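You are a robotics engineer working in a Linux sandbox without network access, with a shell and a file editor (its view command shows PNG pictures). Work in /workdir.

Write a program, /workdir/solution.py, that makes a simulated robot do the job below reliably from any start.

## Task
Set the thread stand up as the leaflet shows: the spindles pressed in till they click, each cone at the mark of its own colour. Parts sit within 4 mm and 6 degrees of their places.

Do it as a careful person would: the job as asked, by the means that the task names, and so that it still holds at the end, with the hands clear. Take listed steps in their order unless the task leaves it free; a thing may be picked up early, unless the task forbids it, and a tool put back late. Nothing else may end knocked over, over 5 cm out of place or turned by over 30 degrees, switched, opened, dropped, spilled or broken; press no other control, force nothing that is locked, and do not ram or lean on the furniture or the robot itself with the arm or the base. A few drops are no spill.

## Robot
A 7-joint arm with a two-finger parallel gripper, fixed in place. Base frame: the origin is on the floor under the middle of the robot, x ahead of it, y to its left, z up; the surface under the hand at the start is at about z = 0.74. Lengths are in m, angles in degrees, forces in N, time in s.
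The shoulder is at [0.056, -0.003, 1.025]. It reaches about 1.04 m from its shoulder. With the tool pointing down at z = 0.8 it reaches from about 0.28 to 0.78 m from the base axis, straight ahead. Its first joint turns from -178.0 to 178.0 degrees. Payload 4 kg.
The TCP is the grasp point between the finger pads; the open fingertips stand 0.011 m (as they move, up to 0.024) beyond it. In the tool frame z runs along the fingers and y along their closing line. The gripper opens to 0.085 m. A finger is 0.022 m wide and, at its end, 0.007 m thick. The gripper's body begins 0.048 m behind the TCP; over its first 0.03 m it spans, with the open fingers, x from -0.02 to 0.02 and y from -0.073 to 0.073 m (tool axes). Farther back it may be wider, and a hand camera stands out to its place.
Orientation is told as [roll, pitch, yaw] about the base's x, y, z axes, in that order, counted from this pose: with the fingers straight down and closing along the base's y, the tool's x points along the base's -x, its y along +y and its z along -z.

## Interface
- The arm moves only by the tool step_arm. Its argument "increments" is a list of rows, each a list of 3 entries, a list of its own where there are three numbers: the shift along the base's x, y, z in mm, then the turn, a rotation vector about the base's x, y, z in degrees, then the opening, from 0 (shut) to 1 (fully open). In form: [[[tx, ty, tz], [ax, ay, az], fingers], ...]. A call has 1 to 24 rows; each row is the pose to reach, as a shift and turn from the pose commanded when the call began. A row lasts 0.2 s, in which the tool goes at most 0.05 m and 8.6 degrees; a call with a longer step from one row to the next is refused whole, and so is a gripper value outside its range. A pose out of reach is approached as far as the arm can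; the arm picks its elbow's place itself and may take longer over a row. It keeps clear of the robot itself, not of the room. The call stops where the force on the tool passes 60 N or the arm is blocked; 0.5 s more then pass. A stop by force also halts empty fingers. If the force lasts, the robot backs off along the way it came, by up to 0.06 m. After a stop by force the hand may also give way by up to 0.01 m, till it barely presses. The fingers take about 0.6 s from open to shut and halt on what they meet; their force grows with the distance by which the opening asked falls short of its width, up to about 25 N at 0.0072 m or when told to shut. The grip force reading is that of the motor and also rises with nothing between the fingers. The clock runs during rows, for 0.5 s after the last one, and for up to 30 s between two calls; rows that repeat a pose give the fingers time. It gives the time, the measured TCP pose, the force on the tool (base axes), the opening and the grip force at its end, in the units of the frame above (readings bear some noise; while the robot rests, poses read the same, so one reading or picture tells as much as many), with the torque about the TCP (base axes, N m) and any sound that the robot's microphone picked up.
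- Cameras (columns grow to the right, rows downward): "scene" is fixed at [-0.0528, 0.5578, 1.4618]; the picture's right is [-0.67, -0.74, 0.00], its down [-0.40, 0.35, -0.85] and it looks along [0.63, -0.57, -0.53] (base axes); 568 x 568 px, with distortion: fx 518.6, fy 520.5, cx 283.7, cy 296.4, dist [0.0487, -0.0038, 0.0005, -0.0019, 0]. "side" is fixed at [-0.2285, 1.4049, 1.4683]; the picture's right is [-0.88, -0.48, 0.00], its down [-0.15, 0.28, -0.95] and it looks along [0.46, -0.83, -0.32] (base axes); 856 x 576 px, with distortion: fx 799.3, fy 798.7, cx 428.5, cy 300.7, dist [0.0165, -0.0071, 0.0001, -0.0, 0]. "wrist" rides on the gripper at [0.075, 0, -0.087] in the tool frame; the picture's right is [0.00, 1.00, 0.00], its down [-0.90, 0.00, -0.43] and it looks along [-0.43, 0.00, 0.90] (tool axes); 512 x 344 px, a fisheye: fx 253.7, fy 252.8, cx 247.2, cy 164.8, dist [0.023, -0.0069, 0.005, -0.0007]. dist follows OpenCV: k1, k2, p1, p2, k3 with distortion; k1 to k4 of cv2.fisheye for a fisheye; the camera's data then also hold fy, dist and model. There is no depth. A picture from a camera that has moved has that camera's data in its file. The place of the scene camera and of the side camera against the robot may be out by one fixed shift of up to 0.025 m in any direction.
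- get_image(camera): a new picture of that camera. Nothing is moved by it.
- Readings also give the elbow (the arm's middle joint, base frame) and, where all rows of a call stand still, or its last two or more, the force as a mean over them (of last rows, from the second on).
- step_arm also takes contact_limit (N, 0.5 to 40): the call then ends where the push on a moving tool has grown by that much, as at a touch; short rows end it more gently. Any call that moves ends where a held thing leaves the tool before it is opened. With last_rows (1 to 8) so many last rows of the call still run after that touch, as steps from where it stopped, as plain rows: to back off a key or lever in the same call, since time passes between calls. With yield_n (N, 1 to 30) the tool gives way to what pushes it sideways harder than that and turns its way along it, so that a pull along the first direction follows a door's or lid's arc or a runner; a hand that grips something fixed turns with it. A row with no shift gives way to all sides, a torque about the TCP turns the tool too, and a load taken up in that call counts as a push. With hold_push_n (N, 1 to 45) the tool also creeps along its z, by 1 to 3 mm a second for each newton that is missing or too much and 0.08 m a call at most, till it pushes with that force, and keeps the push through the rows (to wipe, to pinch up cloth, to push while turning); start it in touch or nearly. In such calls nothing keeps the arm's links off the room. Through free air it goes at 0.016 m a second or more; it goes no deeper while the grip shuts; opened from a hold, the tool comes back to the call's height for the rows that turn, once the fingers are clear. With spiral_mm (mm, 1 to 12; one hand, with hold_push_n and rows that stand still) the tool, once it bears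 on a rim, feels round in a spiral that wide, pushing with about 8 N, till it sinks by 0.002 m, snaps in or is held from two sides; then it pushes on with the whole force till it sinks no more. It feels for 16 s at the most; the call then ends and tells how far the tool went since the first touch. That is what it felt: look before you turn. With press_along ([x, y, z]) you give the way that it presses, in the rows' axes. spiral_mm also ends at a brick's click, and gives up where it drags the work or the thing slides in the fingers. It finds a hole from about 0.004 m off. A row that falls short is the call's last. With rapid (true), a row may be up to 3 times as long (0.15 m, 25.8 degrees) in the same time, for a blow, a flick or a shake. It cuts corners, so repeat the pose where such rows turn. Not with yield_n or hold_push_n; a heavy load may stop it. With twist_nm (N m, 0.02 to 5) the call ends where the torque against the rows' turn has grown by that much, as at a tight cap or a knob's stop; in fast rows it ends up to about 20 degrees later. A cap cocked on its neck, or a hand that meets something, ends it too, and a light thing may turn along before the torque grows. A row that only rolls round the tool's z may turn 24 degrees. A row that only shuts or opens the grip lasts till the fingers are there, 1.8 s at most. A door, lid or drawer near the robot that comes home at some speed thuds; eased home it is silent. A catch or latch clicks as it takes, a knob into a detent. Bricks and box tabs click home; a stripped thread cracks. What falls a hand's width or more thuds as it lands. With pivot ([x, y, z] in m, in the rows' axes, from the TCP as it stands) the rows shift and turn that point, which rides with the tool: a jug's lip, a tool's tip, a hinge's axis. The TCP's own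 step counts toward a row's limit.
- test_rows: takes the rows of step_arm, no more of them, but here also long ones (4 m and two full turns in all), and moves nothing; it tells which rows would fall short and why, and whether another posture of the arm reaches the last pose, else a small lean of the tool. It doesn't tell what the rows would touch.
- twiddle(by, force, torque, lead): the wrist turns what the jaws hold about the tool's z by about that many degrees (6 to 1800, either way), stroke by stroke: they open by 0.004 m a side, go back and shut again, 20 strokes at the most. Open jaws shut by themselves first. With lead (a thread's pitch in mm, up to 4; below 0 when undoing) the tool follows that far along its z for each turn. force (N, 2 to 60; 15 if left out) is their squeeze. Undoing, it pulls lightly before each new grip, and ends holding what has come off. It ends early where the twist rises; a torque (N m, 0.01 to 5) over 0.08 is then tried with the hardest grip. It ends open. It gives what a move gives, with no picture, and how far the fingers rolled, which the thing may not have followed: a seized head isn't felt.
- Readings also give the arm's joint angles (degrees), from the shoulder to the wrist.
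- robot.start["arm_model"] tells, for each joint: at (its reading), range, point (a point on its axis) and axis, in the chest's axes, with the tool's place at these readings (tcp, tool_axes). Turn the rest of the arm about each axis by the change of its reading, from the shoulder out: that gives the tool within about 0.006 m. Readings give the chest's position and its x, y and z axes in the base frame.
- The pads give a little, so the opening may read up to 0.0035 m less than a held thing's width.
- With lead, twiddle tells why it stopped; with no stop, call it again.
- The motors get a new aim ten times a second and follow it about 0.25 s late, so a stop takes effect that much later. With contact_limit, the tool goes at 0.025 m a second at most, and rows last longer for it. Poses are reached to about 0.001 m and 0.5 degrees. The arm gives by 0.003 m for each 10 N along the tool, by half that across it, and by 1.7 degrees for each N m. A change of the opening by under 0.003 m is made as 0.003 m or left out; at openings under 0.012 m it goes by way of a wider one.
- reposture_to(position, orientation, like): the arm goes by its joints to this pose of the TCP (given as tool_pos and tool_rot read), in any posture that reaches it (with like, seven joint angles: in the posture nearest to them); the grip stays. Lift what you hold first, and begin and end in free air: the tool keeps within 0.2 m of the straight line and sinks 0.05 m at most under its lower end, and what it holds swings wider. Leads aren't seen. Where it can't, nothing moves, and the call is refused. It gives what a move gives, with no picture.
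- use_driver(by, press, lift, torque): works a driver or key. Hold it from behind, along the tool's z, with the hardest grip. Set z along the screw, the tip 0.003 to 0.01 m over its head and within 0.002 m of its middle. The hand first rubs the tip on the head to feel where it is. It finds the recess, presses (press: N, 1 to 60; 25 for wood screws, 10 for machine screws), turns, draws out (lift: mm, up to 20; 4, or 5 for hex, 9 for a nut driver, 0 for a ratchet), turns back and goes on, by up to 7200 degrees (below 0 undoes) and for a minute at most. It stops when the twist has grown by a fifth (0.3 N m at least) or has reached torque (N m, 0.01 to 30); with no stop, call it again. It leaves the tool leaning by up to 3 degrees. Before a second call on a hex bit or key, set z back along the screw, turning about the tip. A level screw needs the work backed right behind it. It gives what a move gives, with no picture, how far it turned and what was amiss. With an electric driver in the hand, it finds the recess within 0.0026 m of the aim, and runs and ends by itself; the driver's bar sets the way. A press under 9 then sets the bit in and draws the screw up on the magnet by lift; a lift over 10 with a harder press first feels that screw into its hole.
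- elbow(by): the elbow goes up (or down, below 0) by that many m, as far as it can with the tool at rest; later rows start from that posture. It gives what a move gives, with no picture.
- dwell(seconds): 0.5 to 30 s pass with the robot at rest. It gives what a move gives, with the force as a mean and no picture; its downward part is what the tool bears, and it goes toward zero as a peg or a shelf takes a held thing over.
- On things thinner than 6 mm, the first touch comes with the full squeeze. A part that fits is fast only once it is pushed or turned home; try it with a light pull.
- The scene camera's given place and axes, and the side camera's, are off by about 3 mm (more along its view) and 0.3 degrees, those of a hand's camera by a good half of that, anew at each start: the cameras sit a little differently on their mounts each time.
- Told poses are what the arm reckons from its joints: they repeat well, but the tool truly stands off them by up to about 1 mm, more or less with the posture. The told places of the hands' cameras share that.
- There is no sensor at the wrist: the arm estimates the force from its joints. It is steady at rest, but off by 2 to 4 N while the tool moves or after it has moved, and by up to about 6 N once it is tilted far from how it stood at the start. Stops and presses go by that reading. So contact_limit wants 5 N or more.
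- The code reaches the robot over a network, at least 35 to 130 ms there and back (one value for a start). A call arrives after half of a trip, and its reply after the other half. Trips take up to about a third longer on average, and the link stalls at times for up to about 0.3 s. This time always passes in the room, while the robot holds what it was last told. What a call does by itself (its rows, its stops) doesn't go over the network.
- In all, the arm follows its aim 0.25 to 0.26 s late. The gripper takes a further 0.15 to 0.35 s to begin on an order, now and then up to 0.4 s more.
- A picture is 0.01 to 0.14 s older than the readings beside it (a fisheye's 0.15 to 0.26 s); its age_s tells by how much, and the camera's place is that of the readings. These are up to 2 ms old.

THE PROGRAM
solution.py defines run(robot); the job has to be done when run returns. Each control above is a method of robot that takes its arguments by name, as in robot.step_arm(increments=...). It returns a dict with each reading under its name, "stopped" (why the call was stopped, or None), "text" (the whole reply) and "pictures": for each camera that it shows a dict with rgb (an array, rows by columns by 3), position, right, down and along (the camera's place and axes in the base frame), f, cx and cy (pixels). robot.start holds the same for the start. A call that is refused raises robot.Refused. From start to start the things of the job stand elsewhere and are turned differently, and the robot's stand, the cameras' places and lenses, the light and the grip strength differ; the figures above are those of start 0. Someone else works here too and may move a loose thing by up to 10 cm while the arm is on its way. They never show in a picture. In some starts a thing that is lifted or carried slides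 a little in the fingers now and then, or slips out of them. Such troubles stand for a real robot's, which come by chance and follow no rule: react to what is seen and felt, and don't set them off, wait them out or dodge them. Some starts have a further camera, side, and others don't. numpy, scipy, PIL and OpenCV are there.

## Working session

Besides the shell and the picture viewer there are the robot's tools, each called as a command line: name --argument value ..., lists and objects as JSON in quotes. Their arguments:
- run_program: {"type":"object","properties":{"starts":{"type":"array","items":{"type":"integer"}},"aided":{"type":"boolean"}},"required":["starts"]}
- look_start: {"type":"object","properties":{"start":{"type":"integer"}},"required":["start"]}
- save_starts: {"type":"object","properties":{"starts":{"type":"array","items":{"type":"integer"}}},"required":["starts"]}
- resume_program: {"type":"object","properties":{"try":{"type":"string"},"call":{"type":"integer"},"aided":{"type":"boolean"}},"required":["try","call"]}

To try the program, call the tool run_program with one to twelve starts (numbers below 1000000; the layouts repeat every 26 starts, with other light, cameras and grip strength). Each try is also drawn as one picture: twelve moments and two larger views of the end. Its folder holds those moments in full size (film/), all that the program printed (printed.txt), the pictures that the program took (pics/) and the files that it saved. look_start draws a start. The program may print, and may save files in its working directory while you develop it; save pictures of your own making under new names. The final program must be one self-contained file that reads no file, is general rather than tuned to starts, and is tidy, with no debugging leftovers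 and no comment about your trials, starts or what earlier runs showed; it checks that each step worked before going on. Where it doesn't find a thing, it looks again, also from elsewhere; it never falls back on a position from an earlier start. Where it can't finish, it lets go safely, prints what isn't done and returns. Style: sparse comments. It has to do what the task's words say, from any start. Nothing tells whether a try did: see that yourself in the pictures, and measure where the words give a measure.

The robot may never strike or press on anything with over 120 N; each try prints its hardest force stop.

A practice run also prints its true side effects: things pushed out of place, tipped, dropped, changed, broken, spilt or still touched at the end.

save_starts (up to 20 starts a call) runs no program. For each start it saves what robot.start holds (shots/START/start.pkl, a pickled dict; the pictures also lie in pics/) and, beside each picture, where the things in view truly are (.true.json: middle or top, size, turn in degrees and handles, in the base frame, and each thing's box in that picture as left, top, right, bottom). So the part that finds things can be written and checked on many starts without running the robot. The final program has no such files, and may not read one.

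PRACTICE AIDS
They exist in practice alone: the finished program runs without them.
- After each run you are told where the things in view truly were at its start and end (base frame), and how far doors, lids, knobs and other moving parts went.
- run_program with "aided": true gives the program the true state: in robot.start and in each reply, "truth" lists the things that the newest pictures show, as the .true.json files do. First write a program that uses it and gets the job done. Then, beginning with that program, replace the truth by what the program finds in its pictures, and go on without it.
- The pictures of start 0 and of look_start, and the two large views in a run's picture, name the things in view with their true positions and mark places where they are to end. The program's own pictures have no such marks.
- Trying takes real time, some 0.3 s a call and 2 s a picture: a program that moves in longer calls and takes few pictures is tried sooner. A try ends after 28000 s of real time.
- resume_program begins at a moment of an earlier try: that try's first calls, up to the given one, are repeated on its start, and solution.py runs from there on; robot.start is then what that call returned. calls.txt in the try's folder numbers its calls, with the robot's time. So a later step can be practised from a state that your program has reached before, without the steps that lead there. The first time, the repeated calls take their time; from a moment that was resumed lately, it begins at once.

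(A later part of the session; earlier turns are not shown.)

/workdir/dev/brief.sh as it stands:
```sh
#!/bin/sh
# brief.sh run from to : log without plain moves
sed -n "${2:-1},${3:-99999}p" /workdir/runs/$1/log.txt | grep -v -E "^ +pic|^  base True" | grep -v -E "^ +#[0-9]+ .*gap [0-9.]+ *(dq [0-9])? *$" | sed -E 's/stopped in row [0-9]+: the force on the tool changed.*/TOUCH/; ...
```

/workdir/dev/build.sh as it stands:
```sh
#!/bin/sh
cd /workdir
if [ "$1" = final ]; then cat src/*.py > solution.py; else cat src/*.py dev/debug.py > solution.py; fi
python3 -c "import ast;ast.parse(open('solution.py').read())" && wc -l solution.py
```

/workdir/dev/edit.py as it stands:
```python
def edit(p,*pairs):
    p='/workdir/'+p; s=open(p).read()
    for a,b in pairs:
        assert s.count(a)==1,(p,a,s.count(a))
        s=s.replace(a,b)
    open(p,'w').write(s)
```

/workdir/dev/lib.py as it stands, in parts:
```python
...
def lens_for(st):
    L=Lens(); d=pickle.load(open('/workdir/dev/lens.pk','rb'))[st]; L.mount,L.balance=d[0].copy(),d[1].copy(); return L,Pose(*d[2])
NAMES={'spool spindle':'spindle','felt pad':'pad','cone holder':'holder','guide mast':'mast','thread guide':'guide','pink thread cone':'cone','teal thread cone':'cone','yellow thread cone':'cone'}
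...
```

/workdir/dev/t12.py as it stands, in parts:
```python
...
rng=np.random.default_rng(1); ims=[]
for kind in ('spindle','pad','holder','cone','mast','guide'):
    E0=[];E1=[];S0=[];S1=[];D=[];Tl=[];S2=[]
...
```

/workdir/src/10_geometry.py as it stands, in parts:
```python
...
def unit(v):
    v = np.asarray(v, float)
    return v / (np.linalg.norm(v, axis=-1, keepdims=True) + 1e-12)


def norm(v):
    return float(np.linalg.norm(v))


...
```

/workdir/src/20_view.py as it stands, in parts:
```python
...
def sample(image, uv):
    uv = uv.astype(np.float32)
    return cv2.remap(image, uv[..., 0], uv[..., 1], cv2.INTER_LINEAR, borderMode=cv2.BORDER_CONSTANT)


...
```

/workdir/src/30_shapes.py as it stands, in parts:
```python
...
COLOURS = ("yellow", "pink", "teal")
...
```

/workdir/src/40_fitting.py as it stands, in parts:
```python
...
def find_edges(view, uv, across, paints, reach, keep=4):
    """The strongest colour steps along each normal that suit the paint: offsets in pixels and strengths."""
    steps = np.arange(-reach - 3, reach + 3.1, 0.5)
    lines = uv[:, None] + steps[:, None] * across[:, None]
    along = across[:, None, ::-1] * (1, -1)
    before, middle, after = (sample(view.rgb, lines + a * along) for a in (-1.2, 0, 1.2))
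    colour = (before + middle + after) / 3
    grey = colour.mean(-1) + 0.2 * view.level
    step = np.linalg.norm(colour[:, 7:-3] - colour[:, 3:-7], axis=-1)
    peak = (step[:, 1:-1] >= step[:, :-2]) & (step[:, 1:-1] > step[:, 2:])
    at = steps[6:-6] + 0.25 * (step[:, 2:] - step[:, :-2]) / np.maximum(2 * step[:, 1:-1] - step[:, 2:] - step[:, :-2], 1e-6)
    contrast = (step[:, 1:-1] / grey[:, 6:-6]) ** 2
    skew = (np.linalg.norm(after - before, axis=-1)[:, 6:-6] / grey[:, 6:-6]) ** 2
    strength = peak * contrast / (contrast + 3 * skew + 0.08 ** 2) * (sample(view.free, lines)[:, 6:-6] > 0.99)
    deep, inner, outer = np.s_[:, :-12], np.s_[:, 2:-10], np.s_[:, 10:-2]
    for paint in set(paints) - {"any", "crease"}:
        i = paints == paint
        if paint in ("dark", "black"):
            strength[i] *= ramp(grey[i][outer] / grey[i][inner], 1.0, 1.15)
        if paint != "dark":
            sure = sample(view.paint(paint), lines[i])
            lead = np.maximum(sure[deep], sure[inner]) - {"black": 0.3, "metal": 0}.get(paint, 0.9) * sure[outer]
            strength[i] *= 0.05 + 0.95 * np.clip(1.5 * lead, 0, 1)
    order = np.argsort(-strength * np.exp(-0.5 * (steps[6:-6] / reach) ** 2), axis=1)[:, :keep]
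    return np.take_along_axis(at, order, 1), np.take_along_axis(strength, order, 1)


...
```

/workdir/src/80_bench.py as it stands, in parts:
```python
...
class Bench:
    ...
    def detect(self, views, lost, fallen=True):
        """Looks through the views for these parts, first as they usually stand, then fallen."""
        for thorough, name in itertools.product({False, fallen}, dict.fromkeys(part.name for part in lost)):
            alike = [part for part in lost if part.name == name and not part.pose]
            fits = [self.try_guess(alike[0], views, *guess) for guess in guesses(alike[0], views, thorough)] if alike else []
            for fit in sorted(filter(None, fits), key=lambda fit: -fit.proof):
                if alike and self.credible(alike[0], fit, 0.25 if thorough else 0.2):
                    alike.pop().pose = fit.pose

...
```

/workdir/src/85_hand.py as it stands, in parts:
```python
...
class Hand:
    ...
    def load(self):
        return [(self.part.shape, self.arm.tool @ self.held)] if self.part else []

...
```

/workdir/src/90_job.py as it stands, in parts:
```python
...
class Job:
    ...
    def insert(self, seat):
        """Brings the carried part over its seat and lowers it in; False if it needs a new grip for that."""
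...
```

```bash
cd /workdir/dev && sed -i "s/for kind in ('spindle','pad','holder','cone','mast','guide'):/for kind in sys.argv[1:] or ('spindle','pad','holder','cone','mast','guide'):/" t12.py && python3 t12.py pad cone && cat > /tmp/e.py <<'EOF'
import sys; sys.path.insert(0,'/workdir/dev')
from edit import edit
edit('src/40_fitting.py',
 ("""    grey = colour.mean(-1) + 0.2 * view.level
    step = np.linalg.norm(colour[:, 7:-3] - colour[:, 3:-7], axis=-1)
""","""    grey = colour.mean(-1) + 0.2 * view.level
    for paint in set(paints) & set(COLOURS):
        i = paints == paint
        own = unit(np.tensordot(sample(view.paint(paint), lines[i]), colour[i], 2))
        colour[i] = 1.5 * colour[i] - 1.1 * (colour[i] @ own)[..., None] * own
    step = np.linalg.norm(colour[:, 7:-3] - colour[:, 3:-7], axis=-1)
"""))
EOF
python3 /tmp/e.py && python3 t12.py cone && python3 t19.py
```

```text
pad pre [-0.64 -0.06  0.8   1.33] [0.7  0.67 0.75 0.37] views min [0.31 0.42 0.45] 
  hand [-0.65  0.34  0.75 -0.95  0.17  2.09] [1.81 0.67 1.87 1.07 0.58 2.46] sup [0.33 0.4  0.63] absent 0.02 
  foot shift [ 0.25  0.17 -1.34  1.06] [1.37 0.45 0.77 0.85] [3.7  1.13 3.15 3.34]
cone pre [-0.12  0.2  -0.25  0.28] [0.66 0.61 0.88 0.23] views min [0.31 0.29 0.29] 
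  hand [ 0.35  0.3  -0.34 -0.03  0.05  0.22] [0.68 0.52 0.68 0.77 0.41 1.12] sup [0.51 0.55 0.6 ] absent 0.01 
  foot shift [ 0.    0.21 -0.55  0.4 ] [0.35 0.47 0.63 0.35] [0.76 1.13 1.94 1.05]
cone pre [-0.03  0.26 -0.35  0.28] [0.64 0.6  0.9  0.24] views min [0.34 0.23 0.27] 
  hand [ 0.41  0.29 -0.37  0.07  0.05  0.11] [0.68 0.53 0.68 0.74 0.41 1.12] sup [0.51 0.54 0.59] absent 0.01 
  foot shift [-0.03  0.18 -0.49  0.4 ] [0.36 0.46 0.66 0.34] [0.97 1.11 1.95 1.04]
{'name': 'yellow thread cone', 'centre': [0.764, 0.274, 0.769], 'size': [0.054, 0.054, 0.108], 'yaw': 55.0, 'tilt': 96, 'foot_top_z': [0.73, 0.807]}
0.3 [0.32 0.29 0.32 0.11] [124.01 202.3  201.15 109.79] [762.96 274.56 767.57] 97 161 False
0.26 [0.26 0.27 0.31 0.11] [134.77 206.71 192.56 111.96] [762.95 274.63 767.59] 97 161 False
0.13 [0.1  0.13 0.13 0.16] [124.26 196.22 207.73 116.35] [775.56 272.14 769.38] 60 -41 False
0.12 [0.09 0.14 0.13 0.09] [114.59 171.12 166.53 103.01] [775.07 273.49 765.66] 82 -8 False
0.11 [0.16 0.07 0.06 0.12] [142.15 149.73 169.2  118.13] [767.56 268.24 769.77] 72 -45 False
0.1 [0.12 0.09 0.09 0.1 ] [151.01 169.42 172.48 124.1 ] [767.64 278.09 760.62] 83 -31 False
```

```bash
cd /workdir && python3 - <<'EOF'
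import sys; sys.path.insert(0,'/workdir/dev')
from edit import edit
edit('src/80_bench.py',("0.25 if thorough else 0.2)","0.25 if thorough and not alike[0].colour else 0.2)"))
EOF
dev/build.sh
```

```text
1643 solution.py
```

run_program --starts '[1,9,0,6,8,14,15,20]' --aided true

```text
start 1: the program ran to its end; ended at 930 s after 698 calls; force stops 0; side effects: none; picture: runs/009_start1/film.png
truly, at the start (base frame, m): guide mast middle [0.66, -0.434, 0.871], turned -94.0 degrees; thread guide middle [0.568, -0.488, 0.758], turned -94.0 degrees; felt pad middle [0.547, 0.269, 0.758], turned -102.0 degrees; cone holder middle [0.683, 0.322, 0.762], turned -142.0 degrees; teal thread cone middle [0.719, 0.201, 0.8], turned -13.0 degrees; felt pad middle [0.53, 0.191, 0.758], turned -102.0 degrees; cone holder middle [0.636, 0.202, 0.768], turned 127.0 degrees; pink thread cone middle [0.69, 0.089, 0.8], turned 61.0 degrees; felt pad middle [0.514, 0.113, 0.758], turned -102.0 degrees; cone holder middle [0.506, 0.008, 0.762], turned 15.0 degrees; yellow thread cone middle [0.792, 0.294, 0.794], turned -17.0 degrees; spool spindle middle [0.501, -0.414, 0.793], turned -94.0 degrees; spool spindle middle [0.497, -0.484, 0.793], turned -94.0 degrees; spool spindle middle [0.493, -0.554, 0.793], turned -94.0 degrees; thread stand base middle [0.628, -0.15, 0.763], turned -90.0 degrees
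truly, at the end (base frame, m): guide mast middle [0.671, -0.15, 0.885], turned -90.0 degrees; thread guide middle [0.64, -0.15, 1.003], turned -90.0 degrees; felt pad middle [0.614, -0.05, 0.763], turned -153.0 degrees; cone holder middle [0.614, -0.15, 0.788], turned 179.0 degrees; teal thread cone middle [0.614, -0.049, 0.82], turned -33.0 degrees; felt pad middle [0.614, -0.15, 0.763], turned -163.0 degrees; cone holder middle [0.614, -0.05, 0.788], turned 97.0 degrees; pink thread cone middle [0.614, -0.15, 0.82], turned 42.0 degrees; felt pad middle [0.614, -0.251, 0.763], turned -162.0 degrees; cone holder middle [0.614, -0.251, 0.788], turned -16.0 degrees; yellow thread cone middle [0.614, -0.251, 0.82], turned -67.0 degrees; spool spindle middle [0.614, -0.05, 0.793], turned -54.0 degrees; spool spindle middle [0.614, -0.15, 0.793], turned -65.0 degrees; spool spindle middle [0.614, -0.25, 0.793], turned -63.0 degrees; leaflet middle [0.876, -0.15, 0.873], turned -90.0 degrees; thread stand base middle [0.628, -0.15, 0.763], turned -90.0 degrees
Trying again: the holder slipped from the fingers.
Trying again: the guide does not sit right.
Trying again: the guide does not sit right.
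Trying again: the guide does not sit right.
Trying again: the guide does not sit right.
Trying again: the guide does not sit right.
Trying again: the guide does not sit right.
Trying again: the guide does not sit right.
Trying again: the guide does not sit right.
Trying again: the guide does not sit right.
Trying again: the guide does not sit right.
Trying again: the guide does not sit right.
Trying again: the guide does not sit right.
Trying again: the guide does not sit right.
Giving up: the guide does not sit right.
Not done: guide.
t 929.6 pics 241 cpu 125 {'search': 1, 'spiral': 2}

start 9: the program ran to its end; ended at 834 s after 678 calls; force stops 0; side effects: none; picture: runs/009_start9/film.png
truly, at the start (base frame, m): guide mast middle [0.705, -0.38, 0.871], turned -91.0 degrees; thread guide middle [0.615, -0.438, 0.758], turned -91.0 degrees; felt pad middle [0.597, 0.32, 0.758], turned -102.0 degrees; cone holder middle [0.657, 0.371, 0.762], turned 78.0 degrees; teal thread cone middle [0.766, 0.202, 0.8], turned -102.0 degrees; felt pad middle [0.581, 0.241, 0.758], turned -102.0 degrees; cone holder middle [0.643, 0.247, 0.768], turned 81.0 degrees; pink thread cone middle [0.749, 0.123, 0.8], turned -102.0 degrees; felt pad middle [0.565, 0.163, 0.758], turned -102.0 degrees; cone holder middle [0.536, -0.005, 0.762], turned 153.0 degrees; yellow thread cone middle [0.764, 0.274, 0.769], turned 55.0 degrees; spool spindle middle [0.545, -0.367, 0.793], turned -91.0 degrees; spool spindle middle [0.544, -0.437, 0.793], turned -91.0 degrees; spool spindle middle [0.542, -0.507, 0.793], turned -91.0 degrees
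truly, at the end (base frame, m): guide mast middle [0.721, -0.1, 0.885], turned -90.0 degrees; thread guide middle [0.69, -0.1, 1.003], turned -90.0 degrees; felt pad middle [0.664, 0.0, 0.763], turned -161.0 degrees; cone holder middle [0.664, 0.0, 0.788], turned 38.0 degrees; teal thread cone middle [0.664, -0.001, 0.82], turned -122.0 degrees; felt pad middle [0.664, -0.1, 0.763], turned -132.0 degrees; cone holder middle [0.664, -0.101, 0.788], turned 52.0 degrees; pink thread cone middle [0.664, -0.101, 0.82], turned -122.0 degrees; felt pad middle [0.664, -0.2, 0.763], turned -151.0 degrees; cone holder middle [0.664, -0.2, 0.788], turned 122.0 degrees; yellow thread cone middle [0.666, -0.2, 0.82], turned -6.0 degrees; spool spindle middle [0.664, 0.0, 0.793], turned -52.0 degrees; spool spindle middle [0.664, -0.1, 0.793], turned -53.0 degrees; spool spindle middle [0.664, -0.2, 0.793], turned -62.0 degrees; leaflet middle [0.927, -0.119, 0.873], turned -90.0 degrees; thread stand base middle [0.678, -0.1, 0.763], turned -90.0 degrees
Trying again: the guide does not sit right.
Trying again: the guide does not sit right.
Trying again: the guide does not sit right.
Trying again: the guide does not sit right.
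Trying again: the guide does not sit right.
Trying again: the guide does not sit right.
Trying again: the guide does not sit right.
Trying again: the guide does not sit right.
Trying again: the guide does not sit right.
Trying again: the guide does not sit right.
Trying again: the guide does not sit right.
Trying again: the guide does not sit right.
Trying again: the guide does not sit right.
Giving up: the guide does not sit right.
Not done: guide.
t 833.6 pics 235 cpu 129 {'spiral': 1}

start 0: the program ran to its end; ended at 906 s after 694 calls; force stops 0; side effects: none; picture: runs/009_start0/film.png
truly, at the start (base frame, m): guide mast middle [0.652, -0.425, 0.871], turned -89.0 degrees; thread guide middle [0.663, -0.533, 0.758], turned -140.0 degrees; felt pad middle [0.547, 0.269, 0.758], turned -102.0 degrees; cone holder middle [0.644, 0.385, 0.762], turned 13.0 degrees; teal thread cone middle [0.716, 0.152, 0.8], turned -102.0 degrees; felt pad middle [0.53, 0.191, 0.758], turned -102.0 degrees; cone holder middle [0.695, 0.323, 0.762], turned -122.0 degrees; pink thread cone middle [0.699, 0.073, 0.8], turned -102.0 degrees; felt pad middle [0.514, 0.113, 0.758], turned -102.0 degrees; cone holder middle [0.541, 0.038, 0.762], turned -43.0 degrees; yellow thread cone middle [0.733, 0.23, 0.8], turned -102.0 degrees; spool spindle middle [0.492, -0.417, 0.793], turned -89.0 degrees; spool spindle middle [0.493, -0.487, 0.793], turned -89.0 degrees; spool spindle middle [0.495, -0.557, 0.793], turned -89.0 degrees; spindle tray middle [0.593, -0.486, 0.76], turned -89.0 degrees
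truly, at the end (base frame, m): guide mast middle [0.671, -0.15, 0.885], turned -90.0 degrees; thread guide middle [0.64, -0.15, 1.003], turned -90.0 degrees; felt pad middle [0.614, -0.05, 0.763], turned -142.0 degrees; cone holder middle [0.615, -0.05, 0.788], turned -23.0 degrees; teal thread cone middle [0.614, -0.05, 0.82], turned -127.0 degrees; felt pad middle [0.614, -0.15, 0.763], turned -152.0 degrees; cone holder middle [0.614, -0.15, 0.788], turned -171.0 degrees; pink thread cone middle [0.615, -0.15, 0.82], turned -122.0 degrees; felt pad middle [0.614, -0.25, 0.763], turned -180.0 degrees; cone holder middle [0.615, -0.25, 0.788], turned -82.0 degrees; yellow thread cone middle [0.614, -0.25, 0.82], turned -142.0 degrees; spool spindle middle [0.614, -0.05, 0.793], turned -49.0 degrees; spool spindle middle [0.614, -0.15, 0.793], turned -59.0 degrees; spool spindle middle [0.614, -0.25, 0.793], turned -60.0 degrees; leaflet middle [0.876, -0.131, 0.873], turned -90.0 degrees; thread stand base middle [0.628, -0.15, 0.763], turned -90.0 degrees
Trying again: the holder is not where it was seen.
Trying again: the guide does not sit right.
Trying again: the guide does not sit right.
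Trying again: the guide does not sit right.
Trying again: the guide does not sit right.
Trying again: the guide does not sit right.
Trying again: the guide does not sit right.
Trying again: the guide does not sit right.
Trying again: the guide does not sit right.
Trying again: the guide does not sit right.
Trying again: the guide does not sit right.
Trying again: the guide does not sit right.
Trying again: the guide does not sit right.
Trying again: the guide does not sit right.
Giving up: the guide does not sit right.
Not done: guide.
t 905.5 pics 240 cpu 125 {'press': 1, 'search': 1, 'spiral': 1}

start 6: the program ran to its end; ended at 284 s after 153 calls; force stops 0; side effects: none; picture: runs/009_start6/film.png
truly, at the start (base frame, m): guide mast middle [0.671, -0.371, 0.871], turned -79.0 degrees; thread guide middle [0.596, -0.446, 0.758], turned -79.0 degrees; felt pad middle [0.547, 0.319, 0.758], turned -102.0 degrees; cone holder middle [0.656, 0.266, 0.768], turned -7.0 degrees; teal thread cone middle [0.716, 0.203, 0.801], turned -102.0 degrees; felt pad middle [0.53, 0.241, 0.758], turned -102.0 degrees; cone holder middle [0.618, 0.223, 0.768], turned -102.0 degrees; pink thread cone middle [0.711, 0.142, 0.8], turned -157.0 degrees; felt pad middle [0.514, 0.163, 0.758], turned -102.0 degrees; cone holder middle [0.494, -0.031, 0.762], turned -146.0 degrees; yellow thread cone middle [0.733, 0.28, 0.8], turned -102.0 degrees; spool spindle middle [0.512, -0.391, 0.793], turned -79.0 degrees; spool spindle middle [0.525, -0.46, 0.793], turned -79.0 degrees; spool spindle middle [0.538, -0.528, 0.793], turned -79.0 degrees; thread stand base middle [0.628, -0.1, 0.763], turned -90.0 degrees
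truly, at the end (base frame, m): guide mast middle [0.671, -0.371, 0.871], turned -79.0 degrees; thread guide middle [0.596, -0.446, 0.758], turned -79.0 degrees; felt pad middle [0.547, 0.319, 0.758], turned -102.0 degrees; cone holder middle [0.656, 0.266, 0.768], turned -7.0 degrees; teal thread cone middle [0.716, 0.204, 0.801], turned -102.0 degrees; felt pad middle [0.53, 0.241, 0.758], turned -102.0 degrees; cone holder middle [0.618, 0.223, 0.768], turned -102.0 degrees; pink thread cone middle [0.711, 0.142, 0.8], turned -157.0 degrees; felt pad middle [0.612, -0.201, 0.763], turned -169.0 degrees; cone holder middle [0.494, -0.031, 0.762], turned -146.0 degrees; yellow thread cone middle [0.733, 0.28, 0.8], turned -102.0 degrees; spool spindle middle [0.614, 0.0, 0.793], turned -30.0 degrees; spool spindle middle [0.613, -0.1, 0.793], turned -49.0 degrees; spool spindle middle [0.612, -0.2, 0.793], turned -40.0 degrees; thread stand base middle [0.627, -0.1, 0.763], turned -90.0 degrees; spindle tray middle [0.623, -0.441, 0.76], turned -79.0 degrees
Trying again: there is no room to set the pad down.
Trying again: there is no room to set the pad down.
Trying again: there is no room to set the pad down.
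Trying again: there is no room to set the pad down.
Trying again: there is no room to set the pad down.
Trying again: there is no room to set the pad down.
Trying again: there is no room to set the pad down.
Trying again: there is no room to set the pad down.
Trying again: there is no room to set the pad down.
Trying again: there is no room to set the pad down.
Trying again: there is no room to set the pad down.
Trying again: there is no room to set the pad down.
Trying again: there is no room to set the pad down.
Giving up: there is no room to set the pad down.
Not done: pad at the yellow mark, pad at the pink mark, pad at the teal mark, holder at the yellow mark, holder at the pink mark, holder at the teal mark, cone at the yellow mark, cone at the pink mark, cone at the teal mark, mast, guide.
t 284.1 pics 46 cpu 73 {'press': 1, 'spiral': 1, 'park': 15}

start 8: the program ran to its end; ended at 286 s after 163 calls; force stops 0; side effects: none; picture: runs/009_start8/film.png
truly, at the start (base frame, m): guide mast middle [0.645, -0.431, 0.871], turned -79.0 degrees; thread guide middle [0.57, -0.507, 0.758], turned -79.0 degrees; felt pad middle [0.528, 0.25, 0.758], turned -90.0 degrees; cone holder middle [0.632, 0.224, 0.768], turned -23.0 degrees; teal thread cone middle [0.718, 0.17, 0.8], turned -90.0 degrees; felt pad middle [0.528, 0.17, 0.758], turned -90.0 degrees; cone holder middle [0.642, 0.341, 0.762], turned 45.0 degrees; pink thread cone middle [0.718, 0.09, 0.8], turned -90.0 degrees; felt pad middle [0.528, 0.091, 0.758], turned -88.0 degrees; cone holder middle [0.538, 0.057, 0.773], turned 11.0 degrees; yellow thread cone middle [0.718, 0.25, 0.8], turned -90.0 degrees; spool spindle middle [0.486, -0.452, 0.793], turned -79.0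 degrees; spool spindle middle [0.5, -0.52, 0.793], turned -79.0 degrees; spool spindle middle [0.513, -0.589, 0.793], turned -79.0 degrees; cone tray middle [0.633, 0.17, 0.752], turned -90.0 degrees
truly, at the end (base frame, m): guide mast middle [0.645, -0.43, 0.871], turned -79.0 degrees; thread guide middle [0.57, -0.506, 0.758], turned -79.0 degrees; felt pad middle [0.528, 0.25, 0.758], turned -90.0 degrees; cone holder middle [0.632, 0.224, 0.768], turned -23.0 degrees; teal thread cone middle [0.718, 0.17, 0.8], turned -90.0 degrees; felt pad middle [0.528, 0.17, 0.758], turned -90.0 degrees; cone holder middle [0.642, 0.341, 0.762], turned 45.0 degrees; pink thread cone middle [0.718, 0.09, 0.8], turned -90.0 degrees; felt pad middle [0.621, -0.258, 0.784], turned 89.0 degrees; cone holder middle [0.538, 0.058, 0.772], turned 11.0 degrees; yellow thread cone middle [0.718, 0.25, 0.8], turned -90.0 degrees; spool spindle middle [0.614, -0.05, 0.793], turned -37.0 degrees; spool spindle middle [0.614, -0.15, 0.793], turned -47.0 degrees; spool spindle middle [0.614, -0.25, 0.793], turned -49.0 degrees; thread stand base middle [0.628, -0.15, 0.763], turned -90.0 degrees; spindle tray middle [0.598, -0.501, 0.76], turned -79.0 degrees
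Trying again: there is no room to set the pad down.
Trying again: there is no room to set the pad down.
Trying again: there is no room to set the pad down.
Trying again: there is no room to set the pad down.
Trying again: there is no room to set the pad down.
Trying again: there is no room to set the pad down.
Trying again: there is no room to set the pad down.
Trying again: there is no room to set the pad down.
Trying again: there is no room to set the pad down.
Trying again: there is no room to set the pad down.
Trying again: there is no room to set the pad down.
Trying again: there is no room to set the pad down.
Trying again: there is no room to set the pad down.
Giving up: there is no room to set the pad down.
Not done: pad at the yellow mark, pad at the pink mark, pad at the teal mark, holder at the yellow mark, holder at the pink mark, holder at the teal mark, cone at the yellow mark, cone at the pink mark, cone at the teal mark, mast, guide.
t 285.6 pics 50 cpu 67 {'search': 1, 'park': 15}

start 14: the program ran to its end; ended at 396 s after 240 calls; force stops 0; side effects: none; picture: runs/009_start14/film.png
truly, at the start (base frame, m): guide mast middle [0.675, -0.279, 0.871], turned -82.0 degrees; thread guide middle [0.596, -0.352, 0.758], turned -82.0 degrees; felt pad middle [0.546, 0.419, 0.758], turned -101.0 degrees; cone holder middle [0.629, 0.501, 0.762], turned 28.0 degrees; teal thread cone middle [0.716, 0.302, 0.8], turned -102.0 degrees; felt pad middle [0.53, 0.341, 0.758], turned -102.0 degrees; cone holder middle [0.643, 0.339, 0.768], turned 32.0 degrees; pink thread cone middle [0.753, 0.104, 0.762], turned -33.0 degrees; felt pad middle [0.514, 0.263, 0.758], turned -102.0 degrees; cone holder middle [0.504, 0.063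, 0.762], turned -75.0 degrees; yellow thread cone middle [0.733, 0.38, 0.8], turned -102.0 degrees; spool spindle middle [0.515, -0.293, 0.793], turned -82.0 degrees; spool spindle middle [0.525, -0.362, 0.793], turned -82.0 degrees; spool spindle middle [0.536, -0.432, 0.793], turned -82.0 degrees; cone tray middle [0.633, 0.32, 0.752], turned -102.0 degrees
truly, at the end (base frame, m): guide mast middle [0.674, -0.28, 0.871], turned -81.0 degrees; thread guide middle [0.596, -0.352, 0.758], turned -81.0 degrees; felt pad middle [0.614, 0.1, 0.763], turned -139.0 degrees; cone holder middle [0.629, 0.501, 0.762], turned 28.0 degrees; teal thread cone middle [0.716, 0.302, 0.8], turned -102.0 degrees; felt pad middle [0.613, 0.0, 0.763], turned -144.0 degrees; cone holder middle [0.643, 0.339, 0.768], turned 32.0 degrees; pink thread cone middle [0.753, 0.104, 0.762], turned -33.0 degrees; felt pad middle [0.614, -0.1, 0.763], turned -149.0 degrees; cone holder middle [0.504, 0.063, 0.762], turned -75.0 degrees; yellow thread cone middle [0.733, 0.38, 0.8], turned -102.0 degrees; spool spindle middle [0.614, 0.1, 0.793], turned -32.0 degrees; spool spindle middle [0.614, 0.0, 0.793], turned -42.0 degrees; spool spindle middle [0.614, -0.1, 0.793], turned -51.0 degrees; thread stand base middle [0.628, 0.0, 0.763], turned -90.0 degrees; cone tray middle [0.633, 0.32, 0.752], turned -102.0 degrees
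Trying again: the pad at the yellow mark does not sit right.
Trying again: the pad slipped from the fingers.
Trying again: there is no room to set the pad down.
Trying again: there is no room to set the pad down.
Trying again: there is no room to set the pad down.
Trying again: there is no room to set the pad down.
Trying again: there is no room to set the pad down.
Trying again: there is no room to set the pad down.
Trying again: there is no room to set the pad down.
Trying again: there is no room to set the pad down.
Trying again: there is no room to set the pad down.
Giving up: there is no room to set the pad down.
Not done: pad at the teal mark, holder at the yellow mark, holder at the pink mark, holder at the teal mark, cone at the yellow mark, cone at the pink mark, cone at the teal mark, mast, guide.
t 396.3 pics 76 cpu 94 {'press': 1, 'search': 1, 'park': 11}

start 15: the program ran to its end; ended at 938 s after 724 calls; force stops 0; side effects: none; picture: runs/009_start15/film.png
truly, at the start (base frame, m): guide mast middle [0.677, -0.349, 0.871], turned -94.0 degrees; thread guide middle [0.671, -0.456, 0.758], turned -145.0 degrees; felt pad middle [0.547, 0.37, 0.758], turned -102.0 degrees; cone holder middle [0.562, 0.484, 0.762], turned 145.0 degrees; teal thread cone middle [0.716, 0.252, 0.8], turned -102.0 degrees; felt pad middle [0.53, 0.291, 0.758], turned -102.0 degrees; cone holder middle [0.637, 0.422, 0.762], turned -88.0 degrees; pink thread cone middle [0.699, 0.174, 0.8], turned -102.0 degrees; felt pad middle [0.513, 0.213, 0.758], turned -102.0 degrees; cone holder middle [0.601, 0.194, 0.768], turned -102.0 degrees; yellow thread cone middle [0.713, 0.304, 0.768], turned -89.0 degrees; spool spindle middle [0.518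, -0.329, 0.793], turned -94.0 degrees; spool spindle middle [0.514, -0.399, 0.793], turned -94.0 degrees; spool spindle middle [0.509, -0.469, 0.793], turned -94.0 degrees
truly, at the end (base frame, m): guide mast middle [0.671, -0.05, 0.885], turned -90.0 degrees; thread guide middle [0.64, -0.05, 1.003], turned -90.0 degrees; felt pad middle [0.614, -0.05, 0.763], turned -151.0 degrees; cone holder middle [0.614, 0.05, 0.788], turned 96.0 degrees; teal thread cone middle [0.615, 0.05, 0.82], turned -112.0 degrees; felt pad middle [0.613, 0.05, 0.763], turned -149.0 degrees; cone holder middle [0.614, -0.05, 0.788], turned -126.0 degrees; pink thread cone middle [0.615, -0.051, 0.82], turned -121.0 degrees; felt pad middle [0.614, -0.15, 0.763], turned -164.0 degrees; cone holder middle [0.614, -0.15, 0.788], turned -133.0 degrees; yellow thread cone middle [0.615, -0.15, 0.82], turned 85.0 degrees; spool spindle middle [0.614, 0.05, 0.793], turned -54.0 degrees; spool spindle middle [0.614, -0.05, 0.793], turned -54.0 degrees; spool spindle middle [0.614, -0.15, 0.793], turned -64.0 degrees; leaflet middle [0.876, -0.05, 0.873], turned -90.0 degrees; thread stand base middle [0.628, -0.05, 0.763], turned -90.0 degrees
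Trying again: the pad slipped from the fingers.
Trying again: the guide does not sit right.
Trying again: the guide does not sit right.
Trying again: the guide does not sit right.
Trying again: the guide does not sit right.
Trying again: the guide does not sit right.
Trying again: the guide does not sit right.
Trying again: the guide does not sit right.
Trying again: the guide does not sit right.
Trying again: the guide does not sit right.
Trying again: the guide does not sit right.
Trying again: the guide does not sit right.
Trying again: the guide does not sit right.
Trying again: the guide does not sit right.
Giving up: the guide does not sit right.
Not done: guide.
t 937.8 pics 246 cpu 142 {'press': 1, 'search': 1, 'spiral': 2}

start 20: the program ran to its end; ended at 1058 s after 745 calls; force stops 0; side effects: none; picture: runs/009_start20/film.png
truly, at the start (base frame, m): guide mast middle [0.679, -0.359, 0.871], turned -79.0 degrees; thread guide middle [0.604, -0.435, 0.758], turned -79.0 degrees; felt pad middle [0.547, 0.32, 0.758], turned -102.0 degrees; cone holder middle [0.676, 0.289, 0.768], turned 88.0 degrees; teal thread cone middle [0.716, 0.202, 0.8], turned -102.0 degrees; felt pad middle [0.53, 0.241, 0.758], turned -102.0 degrees; cone holder middle [0.601, 0.239, 0.768], turned 111.0 degrees; pink thread cone middle [0.75, 0.002, 0.763], turned 165.0 degrees; felt pad middle [0.514, 0.163, 0.758], turned -102.0 degrees; cone holder middle [0.515, 0.027, 0.762], turned 105.0 degrees; yellow thread cone middle [0.753, 0.268, 0.8], turned 17.0 degrees; spool spindle middle [0.52, -0.38, 0.793], turned -79.0 degrees; spool spindle middle [0.534, -0.448, 0.793], turned -79.0 degrees; spool spindle middle [0.547, -0.517, 0.793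], turned -79.0 degrees; thread stand base middle [0.628, -0.1, 0.763], turned -90.0 degrees
truly, at the end (base frame, m): guide mast middle [0.671, -0.1, 0.885], turned -90.0 degrees; thread guide middle [0.64, -0.1, 1.003], turned -90.0 degrees; felt pad middle [0.613, 0.0, 0.763], turned -144.0 degrees; cone holder middle [0.615, 0.0, 0.788], turned 97.0 degrees; teal thread cone middle [0.614, 0.0, 0.82], turned -112.0 degrees; felt pad middle [0.614, -0.1, 0.763], turned -142.0 degrees; cone holder middle [0.615, -0.1, 0.788], turned 82.0 degrees; pink thread cone middle [0.616, -0.1, 0.82], turned -95.0 degrees; felt pad middle [0.614, -0.2, 0.763], turned -153.0 degrees; cone holder middle [0.614, -0.201, 0.788], turned 85.0 degrees; yellow thread cone middle [0.615, -0.2, 0.82], turned -22.0 degrees; spool spindle middle [0.614, 0.0, 0.793], turned -39.0 degrees; spool spindle middle [0.614, -0.1, 0.793], turned -49.0 degrees; spool spindle middle [0.614, -0.2, 0.793], turned -49.0 degrees; leaflet middle [0.88, -0.079, 0.873], turned -89.0 degrees; thread stand base middle [0.628, -0.1, 0.763], turned -90.0 degrees
Trying again: the guide does not sit right.
Trying again: the guide does not sit right.
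Trying again: the guide does not sit right.
Trying again: the guide does not sit right.
Trying again: the guide does not sit right.
Trying again: the guide does not sit right.
Trying again: the guide does not sit right.
Trying again: the guide does not sit right.
Trying again: the guide does not sit right.
Trying again: the guide does not sit right.
Trying again: the guide does not sit right.
Trying again: the guide does not sit right.
Giving up: the guide does not sit right.
Not done: guide.
t 1057.8 pics 244 cpu 136 {'press': 2, 'spiral': 3}
```

```bash
cd /workdir; L=runs/009_start1/log.txt; n=$(grep -n "== mount mast" $L | head -1 | cut -d: -f1); dev/brief.sh 009_start1 $n $((n+150)) | head -70
```

```text
== mount mast ('mast', None) try 1 t 524.1 call 348
 plan mast lean 20 h 0.23 at 656.9,-431.1,872.1 tilt 0.1 yaw -4.8 ERR -3.1,2.9,1.1 tt 0 trueyaw -4.0
 track mast proof 0.49 by 0.44,0.65 at 660.1,-433.6,870.6 tilt 0.3 yaw -4.5 ERR 0.1,0.4,-0.4 tt 0 trueyaw -4.0 
 #355 t535 step 659.3,-432.8,977.2 r -0,-20,-4 F -1,-0,1 gap 36.0 cl8   
 track mast proof 0.57 by 0.43,0.58,0.63 at 660.6,-433.9,869.7 tilt 0.2 yaw -4.5 ERR 0.6,0.1,-1.3 tt 0 trueyaw -4.0 
 load True sup 0.71 fm 0.1,0.7,0.0 at 660.3,-434.1,928.2 tilt 0.4 yaw -4.4 ERR 0.3,-0.1,-1.8 tt 0 trueyaw -4.0 foot 659.9,-434.9,803.2
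 load True sup 0.73 fm 0.5,0.3,-0.4 at 672.9,-150.5,937.4 tilt 0.1 yaw -0.2 ERR -0.1,-0.5,-1.6 tt 0 trueyaw 1.0 foot 672.7,-150.8,812.4
 load True sup 0.71 fm 2.9,0.3,2.6 at 673.2,-150.1,914.6 tilt 0.4 yaw -0.2 ERR -0.8,-0.1,-4.4 tt 0 trueyaw 0.0 foot 672.3,-150.5,789.7
 sink from entry 674.0,-150.4,787.0
 #365 t545 step 673.3,-150.6,1017.9 r 0,-20,0 F 1,0,-1 gap 12.1 cl6  TOUCH
 #366 t547 step 672.9,-150.8,994.9 r 0,-20,0 F -1,-1,-0 gap 12.1 cl6   
 sink True short -1.3
 track mast proof 0.49 by 0.64,0.44 at 673.8,-150.0,883.9 tilt 0.2 yaw -0.6 ERR -0.2,-0.0,-1.1 tt 0 trueyaw 1.0 
 trueup sup 0.54 at 673.6,-149.9,884.8 tilt 0.2 yaw -0.3 ERR -0.4,0.1,-0.2 tt 0 trueyaw 1.0 top 673.3,-149.6,1009.8
 done Seat(kind='mast', slot=None) True clicked False
== mount guide ('guide', None) try 1 t 551.0 call 371
 plan guide lean 15 h 0.015 at 567.8,-488.3,758.2 tilt 0.2 yaw -3.4 ERR -1.2,-0.3,0.2 tt 0 trueyaw -4.0
 track guide proof 0.68 by 0.69,0.67 at 567.0,-487.5,757.7 tilt 0.3 yaw -3.5 ERR -2.0,0.5,-0.3 tt 0 trueyaw -4.0 
 #380 t566 step 591.3,-488.5,776.1 r 0,-15,-4 F -1,-1,1 gap 44.0 cl8   
 track guide proof 0.65 by 0.69,0.65,0.62 at 566.9,-487.5,758.1 tilt 0.2 yaw -3.4 ERR -2.1,0.5,0.1 tt 0 trueyaw -4.0 
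 load True sup 0.66 fm 0.2,0.5,-0.1 at 567.1,-486.9,807.9 tilt 0.3 yaw -3.5 ERR -1.9,1.1,-0.1 tt 0 trueyaw -3.0 foot 595.6,-488.7,796.0
 load True sup 0.68 fm 0.1,0.6,0.0 at 645.0,-149.5,1047.1 tilt 0.1 yaw 0.3 ERR -2.0,0.5,0.1 tt 0 trueyaw 1.0 foot 673.5,-149.3,1035.0
 trueup sup 0.12 at 673.9,-150.6,884.8 tilt 0.2 yaw -0.3 ERR -0.1,-0.6,-0.2 tt 0 trueyaw 1.0 top 673.6,-150.3,1009.8
 load True sup 0.63 fm 0.1,0.3,-0.2 at 644.8,-150.5,1028.3 tilt 0.2 yaw 0.3 ERR -1.2,0.5,0.3 tt 0 trueyaw 1.0 foot 673.3,-150.4,1016.2
 trueup sup 0.13 at 673.6,-150.5,884.8 tilt 0.2 yaw -0.4 ERR -0.4,-0.5,-0.2 tt 0 trueyaw 1.0 top 673.3,-150.2,1009.8
 sink from entry 673.3,-150.2,1010.0
 #392 t582 step 669.7,-150.7,1022.4 r 0,-15,0 F -1,1,2 gap 23.9 cl6   
 sink True short 0.2
 base False 614.0,-150.7 0.07 sup 0.31
 track guide proof 0.69 by 0.76,0.67 at 638.7,-150.4,1003.0 tilt 4.1 yaw 0.1 ERR -1.3,-0.4,0.0 tt 4 trueyaw 0.0 
!! SETBACK the guide does not sit right call 397
== mount guide ('guide', None) try 2 t 586.8 call 397
 plan guide lean 15 h 0.015 at 638.7,-150.4,1003.0 tilt 4.1 yaw 0.1 ERR -1.3,-0.4,0.0 tt 4 trueyaw 0.0
 track guide proof 0.59 by 0.55,0.69 at 638.8,-149.8,1003.7 tilt 4.4 yaw 0.1 ERR -1.2,0.2,0.7 tt 4 trueyaw 0.0 
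 #404 t596 step 662.0,-149.6,1023.5 r 0,-19,-0 F -2,-1,-0 gap 44.0 cl8   
 track guide proof 0.58 by 0.69,0.44,0.59 at 639.1,-150.0,1002.3 tilt 3.0 yaw 0.1 ERR -0.9,0.0,-0.7 tt 4 trueyaw 0.0 
 load True sup 0.73 fm 0.7,0.5,-0.3 at 638.4,-149.2,1052.2 tilt 3.8 yaw -0.0 ERR -1.6,-0.2,0.2 tt 4 trueyaw 0.0 foot 667.6,-149.2,1042.1
 load True sup 0.74 fm 0.5,0.4,-0.4 at 645.4,-150.4,1047.7 tilt 0.2 yaw -0.0 ERR -1.6,0.6,-0.3 tt 0 trueyaw 0.0 foot 673.9,-150.4,1035.6
 trueup sup 0.16 at 673.3,-150.5,884.8 tilt 0.2 yaw -0.4 ERR -0.7,-0.5,-0.2 tt 0 trueyaw 0.0 top 673.0,-150.2,1009.8
 load True sup 0.72 fm 0.5,0.3,-0.5 at 644.0,-150.1,1028.6 tilt 0.2 yaw -0.1 ERR -1.0,-0.1,-0.4 tt 0 trueyaw 0.0 foot 672.4,-150.1,1016.5
 trueup sup 0.12 at 673.2,-150.5,884.8 tilt 0.2 yaw -0.3 ERR -0.8,-0.5,-0.2 tt 0 trueyaw 0.0 top 673.0,-150.2,1009.8
 sink from entry 673.0,-150.2,1010.0
 #414 t605 step 668.7,-150.6,1023.9 r 0,-16,-0 F -0,-0,3 gap 23.9 cl6   
 sink True short -0.0
 base False 613.6,-150.8 0.11 sup 0.31
 track guide proof 0.71 by 0.76,0.70 at 639.1,-150.3,1002.7 tilt 4.2 yaw 0.1 ERR -0.9,-0.3,-0.3 tt 4 trueyaw 0.0 
!! SETBACK the guide does not sit right call 419
== mount guide ('guide', None) try 3 t 609.9 call 419
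 plan guide lean 15 h 0.015 at 639.1,-150.3,1002.7 tilt 4.2 yaw 0.1 ERR -0.9,-0.3,-0.3 tt 4 trueyaw 0.0
 track guide proof 0.73 by 0.73,0.75 at 638.7,-150.5,1002.7 tilt 4.2 yaw 0.0 ERR -1.3,-0.5,-0.3 tt 4 trueyaw 0.0 
 #426 t619 step 661.6,-150.5,1022.6 r 0,-19,-0 F -0,-1,1 gap 44.0 cl8   
 track guide proof 0.70 by 0.69,0.74,0.69 at 638.8,-150.3,1002.5 tilt 3.5 yaw 0.1 ERR -1.2,-0.3,-0.5 tt 4 trueyaw 0.0 
 load True sup 0.72 fm 0.3,0.4,-0.4 at 638.4,-149.9,1052.5 tilt 3.9 yaw -0.1 ERR -1.6,0.1,0.5 tt 4 trueyaw 0.0 foot 667.6,-150.0,1042.5
 load True sup 0.73 fm 0.4,0.5,-0.5 at 644.6,-150.4,1047.4 tilt 0.3 yaw -0.1 ERR -1.4,0.6,0.4 tt 0 trueyaw 0.0 foot 673.1,-150.5,1035.5
 trueup sup 0.10 at 673.0,-150.4,884.8 tilt 0.2 yaw -0.4 ERR -1.0,-0.4,-0.2 tt 0 trueyaw 0.0 top 672.7,-150.0,1009.8
 load True sup 0.71 fm 0.6,0.3,-0.5 at 644.2,-150.5,1028.5 tilt 0.3 yaw -0.1 ERR -1.8,0.5,0.5 tt 0 trueyaw 0.0 foot 672.7,-150.6,1016.5
 trueup sup 0.09 at 673.1,-150.5,884.8 tilt 0.2 yaw -0.4 ERR -0.9,-0.5,-0.2 tt 0 trueyaw 0.0 top 672.8,-150.1,1009.8
 sink from entry 672.8,-150.1,1010.0
 #436 t628 step 669.0,-150.4,1022.9 r 0,-15,-0 F -2,0,5 gap 23.9 cl6   
 sink True short 0.2
```

```bash
cd /workdir && L=runs/009_start6/log.txt; n=$(grep -n "== mount pad" $L | head -1 | cut -d: -f1); sed -n "$n,\$p" $L | cut -c1-190 | head -48
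```

```text
== mount pad ('pad', 0) try 1 t 222.0 call 118
      #119 t224 step 598.9,-161.1,902.6 r -0,-16,12 F -0,-1,0 gap 66.4    
 plan pad lean 20 h 0.003 at 512.1,161.6,760.8 tilt 2.5 ERR -1.9,-1.4,2.8 truetilt 0
      #120 t237 repo 472.2,170.7,848.0 r -2,-22,71 F -2,-0,0 gap 66.4    dq 1
    pic v039 #121
      #122 t238 step 509.8,157.0,823.6 r -2,-22,71 F -2,2,1 gap 66.4    
    pic v040 #123
  track pad proof 0.51 by 0.50,0.54 len 270,303 at 510.9,161.2,761.8 tilt 1.5 ERR -3.1,-1.8,3.8 truetilt 0 
      #124 t239 step 509.0,156.1,824.6 r -0,-22,70 F -1,0,1 gap 66.4    
      #125 t242 step 509.1,156.6,774.9 r -0,-22,70 F -2,2,1 gap 66.4 {'contact_limit': 8}   
    pic v041 #126
  track pad proof 0.52 by 0.47,0.52,0.56 len 269,302,343 at 511.1,161.6,761.0 tilt 1.9 ERR -2.9,-1.4,3.0 truetilt 0 
      #127 t244 step 509.1,156.6,774.9 r -0,-22,70 F -2,2,1 gap 54.4    
      #128 t245 step 509.2,156.5,775.1 r -0,-22,70 F -1,2,2 gap 46.8    
      #129 t246 step 508.9,155.6,800.8 r -0,-22,70 F -0,-0,1 gap 46.8   stopped in row 3: the held thing left the tool; the commanded pose is  
      #130 t247 step 508.8,156.0,800.5 r -0,-22,70 F -1,1,0 gap 46.8    
    pic v042 #131
  load True sup 0.38 foot moved -0.5,1.1,0.9 at 510.0,162.3,785.7 tilt 0.9 ERR -2.0,-1.7,2.7 truetilt 1 foot 510.0,162.3,782.7
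      #132 t248 step 508.9,156.3,825.1 r -0,-22,70 F -0,2,-1 gap 46.8    
    pic v043 #133
  load True sup 0.51 foot moved -0.5,1.1,1.1 at 510.1,162.6,810.1 tilt 1.0 ERR -1.9,-1.4,2.1 truetilt 1 foot 510.1,162.6,807.1
      #134 t250 step 508.9,156.3,905.3 r -0,-22,70 F -2,2,1 gap 46.8    
      #135 t253 repo 605.9,-202.3,905.2 r 0,-21,9 F 0,1,1 gap 46.8    dq 0
      #136 t254 step 605.1,-202.2,882.6 r 0,-21,10 F -0,-0,2 gap 46.8    
    pic v044 #137
  load True sup 0.48 foot moved -0.2,0.5,1.3 at 610.8,-200.6,867.3 tilt 0.2 ERR -3.2,0.4,2.3 truetilt 1 foot 610.8,-200.6,864.3
  base True 610.7,-99.6 -0.57 sup 0.72 len 1061
      #138 t255 step 604.8,-201.0,864.4 r 0,-21,10 F -0,-1,2 gap 46.8    
    pic v045 #139
  load True sup 0.59 foot moved -0.1,0.4,1.4 at 610.5,-199.5,849.0 tilt 0.1 ERR -3.5,-0.5,2.0 truetilt 1 foot 610.5,-199.5,846.0
  base True 610.7,-99.8 -0.58 sup 0.71 len 997,1042
      #140 t256 step 605.1,-201.3,862.5 r 0,-21,10 F -0,-1,1 gap 46.8    
 sink from entry 611.0,-199.8,840.0
      #141 t258 step 605.0,-201.3,849.1 r 0,-21,10 F -1,-0,2 gap 46.8 {'contact_limit': 6}   
    pic v046 #142
  load True sup 0.29 foot moved 0.0,0.0,0.0 at 606.9,-200.7,829.6 tilt 60.0 head 10 ERR -5.1,-0.7,-0.4 truetilt 12 foot 604.3,-201.1,828.1
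 sink False short 58.7
      #143 t259 step 605.0,-201.3,876.2 r 0,-21,10 F -2,0,-1 gap 46.8    
== park call 143
!! SETBACK there is no room to set the pad down call 143
      #144 t260 step 605.1,-201.1,916.2 r 0,-21,10 F -0,-1,1 gap 46.8    
== park call 144
!! SETBACK there is no room to set the pad down call 144
      #145 t262 step 605.0,-201.0,956.2 r 0,-21,10 F -1,-1,0 gap 46.8    
== park call 145
!! SETBACK there is no room to set the pad down call 145
      #146 t263 step 605.1,-201.7,996.4 r 0,-21,10 F -1,-1,1 gap 46.8    
== park call 146
```

View /workdir/runs/009_start1/film.png

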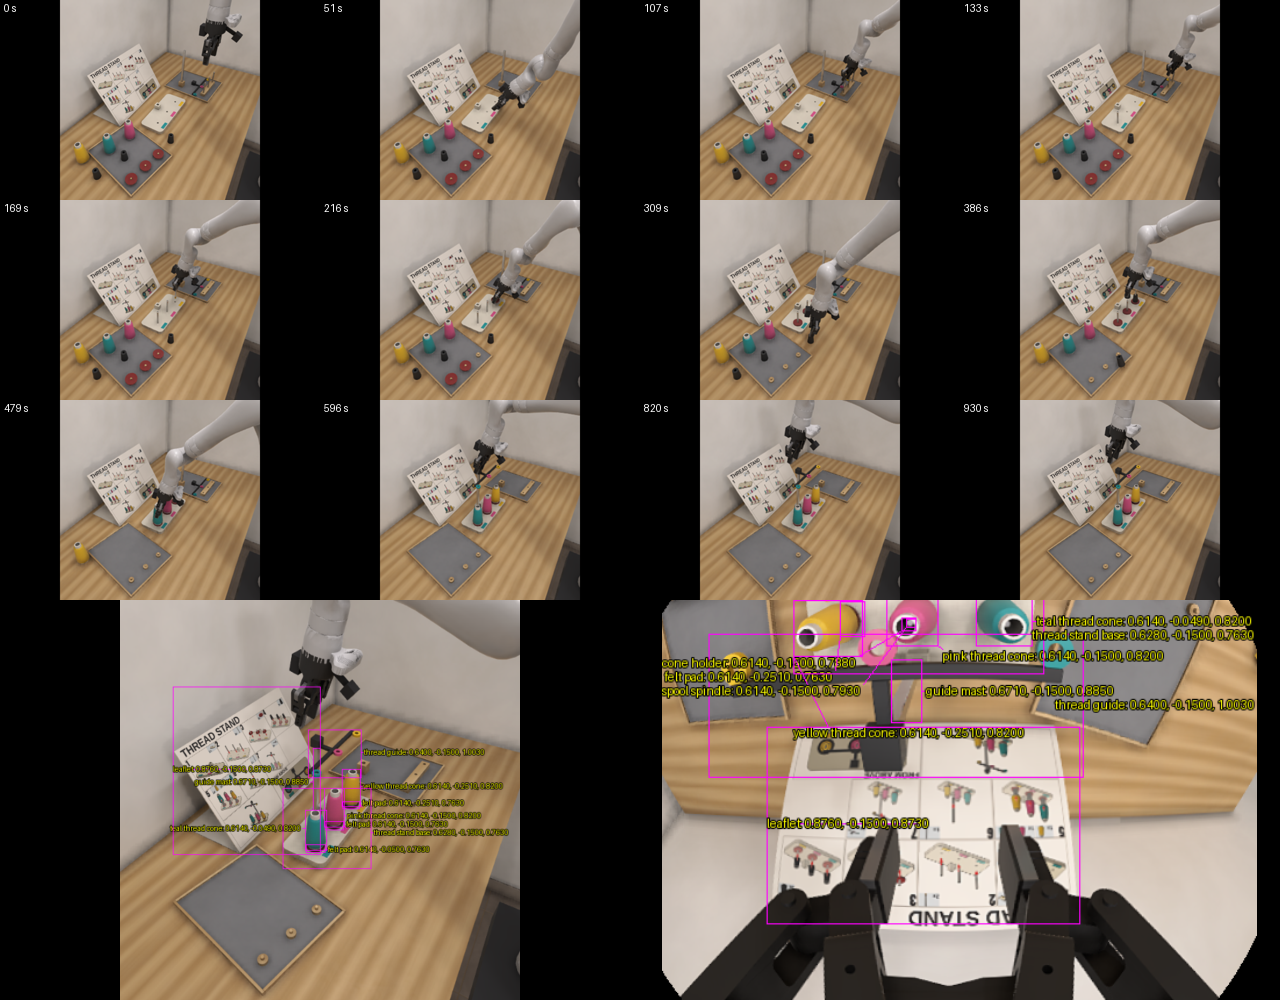

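```bash
cd /workdir && ls runs/009_start1 | grep -v "^v[0-9]" ; ls runs/009_start1/film; python3 -c "
import json
d=json.load(open([f for f in __import__('glob').glob('shots/0/**/*scene*.true.json',recursive=True)][0]))
T=d['things'] if isinstance(d,dict) else d
print([k for k in d] if isinstance(d,dict) else '')
for t in T:
    if 'centre' not in t or 'guide' in t['name'] or 'base' in t['name']: print(t)
"
```

```text
calls.txt
film
film.png
log.txt
pics
printed.txt
solution.py
00_0s.png
01_51s.png
02_107s.png
03_133s.png
04_169s.png
05_216s.png
06_309s.png
07_386s.png
08_479s.png
09_596s.png
10_820s.png
11_930s.png
['time_s', 'things']
{'name': 'guide mast', 'centre': [0.652, -0.425, 0.871], 'size': [0.012, 0.012, 0.25], 'yaw': -89.0, 'tilt': 0, 'foot_top_z': [0.746, 0.996], 'box': [383, 198, 400, 279]}
{'name': 'thread guide', 'centre': [0.663, -0.533, 0.758], 'size': [0.222, 0.081, 0.024], 'yaw': -140.0, 'tilt': 0, 'foot_top_z': [0.746, 0.77], 'box': [367, 259, 451, 284]}
```

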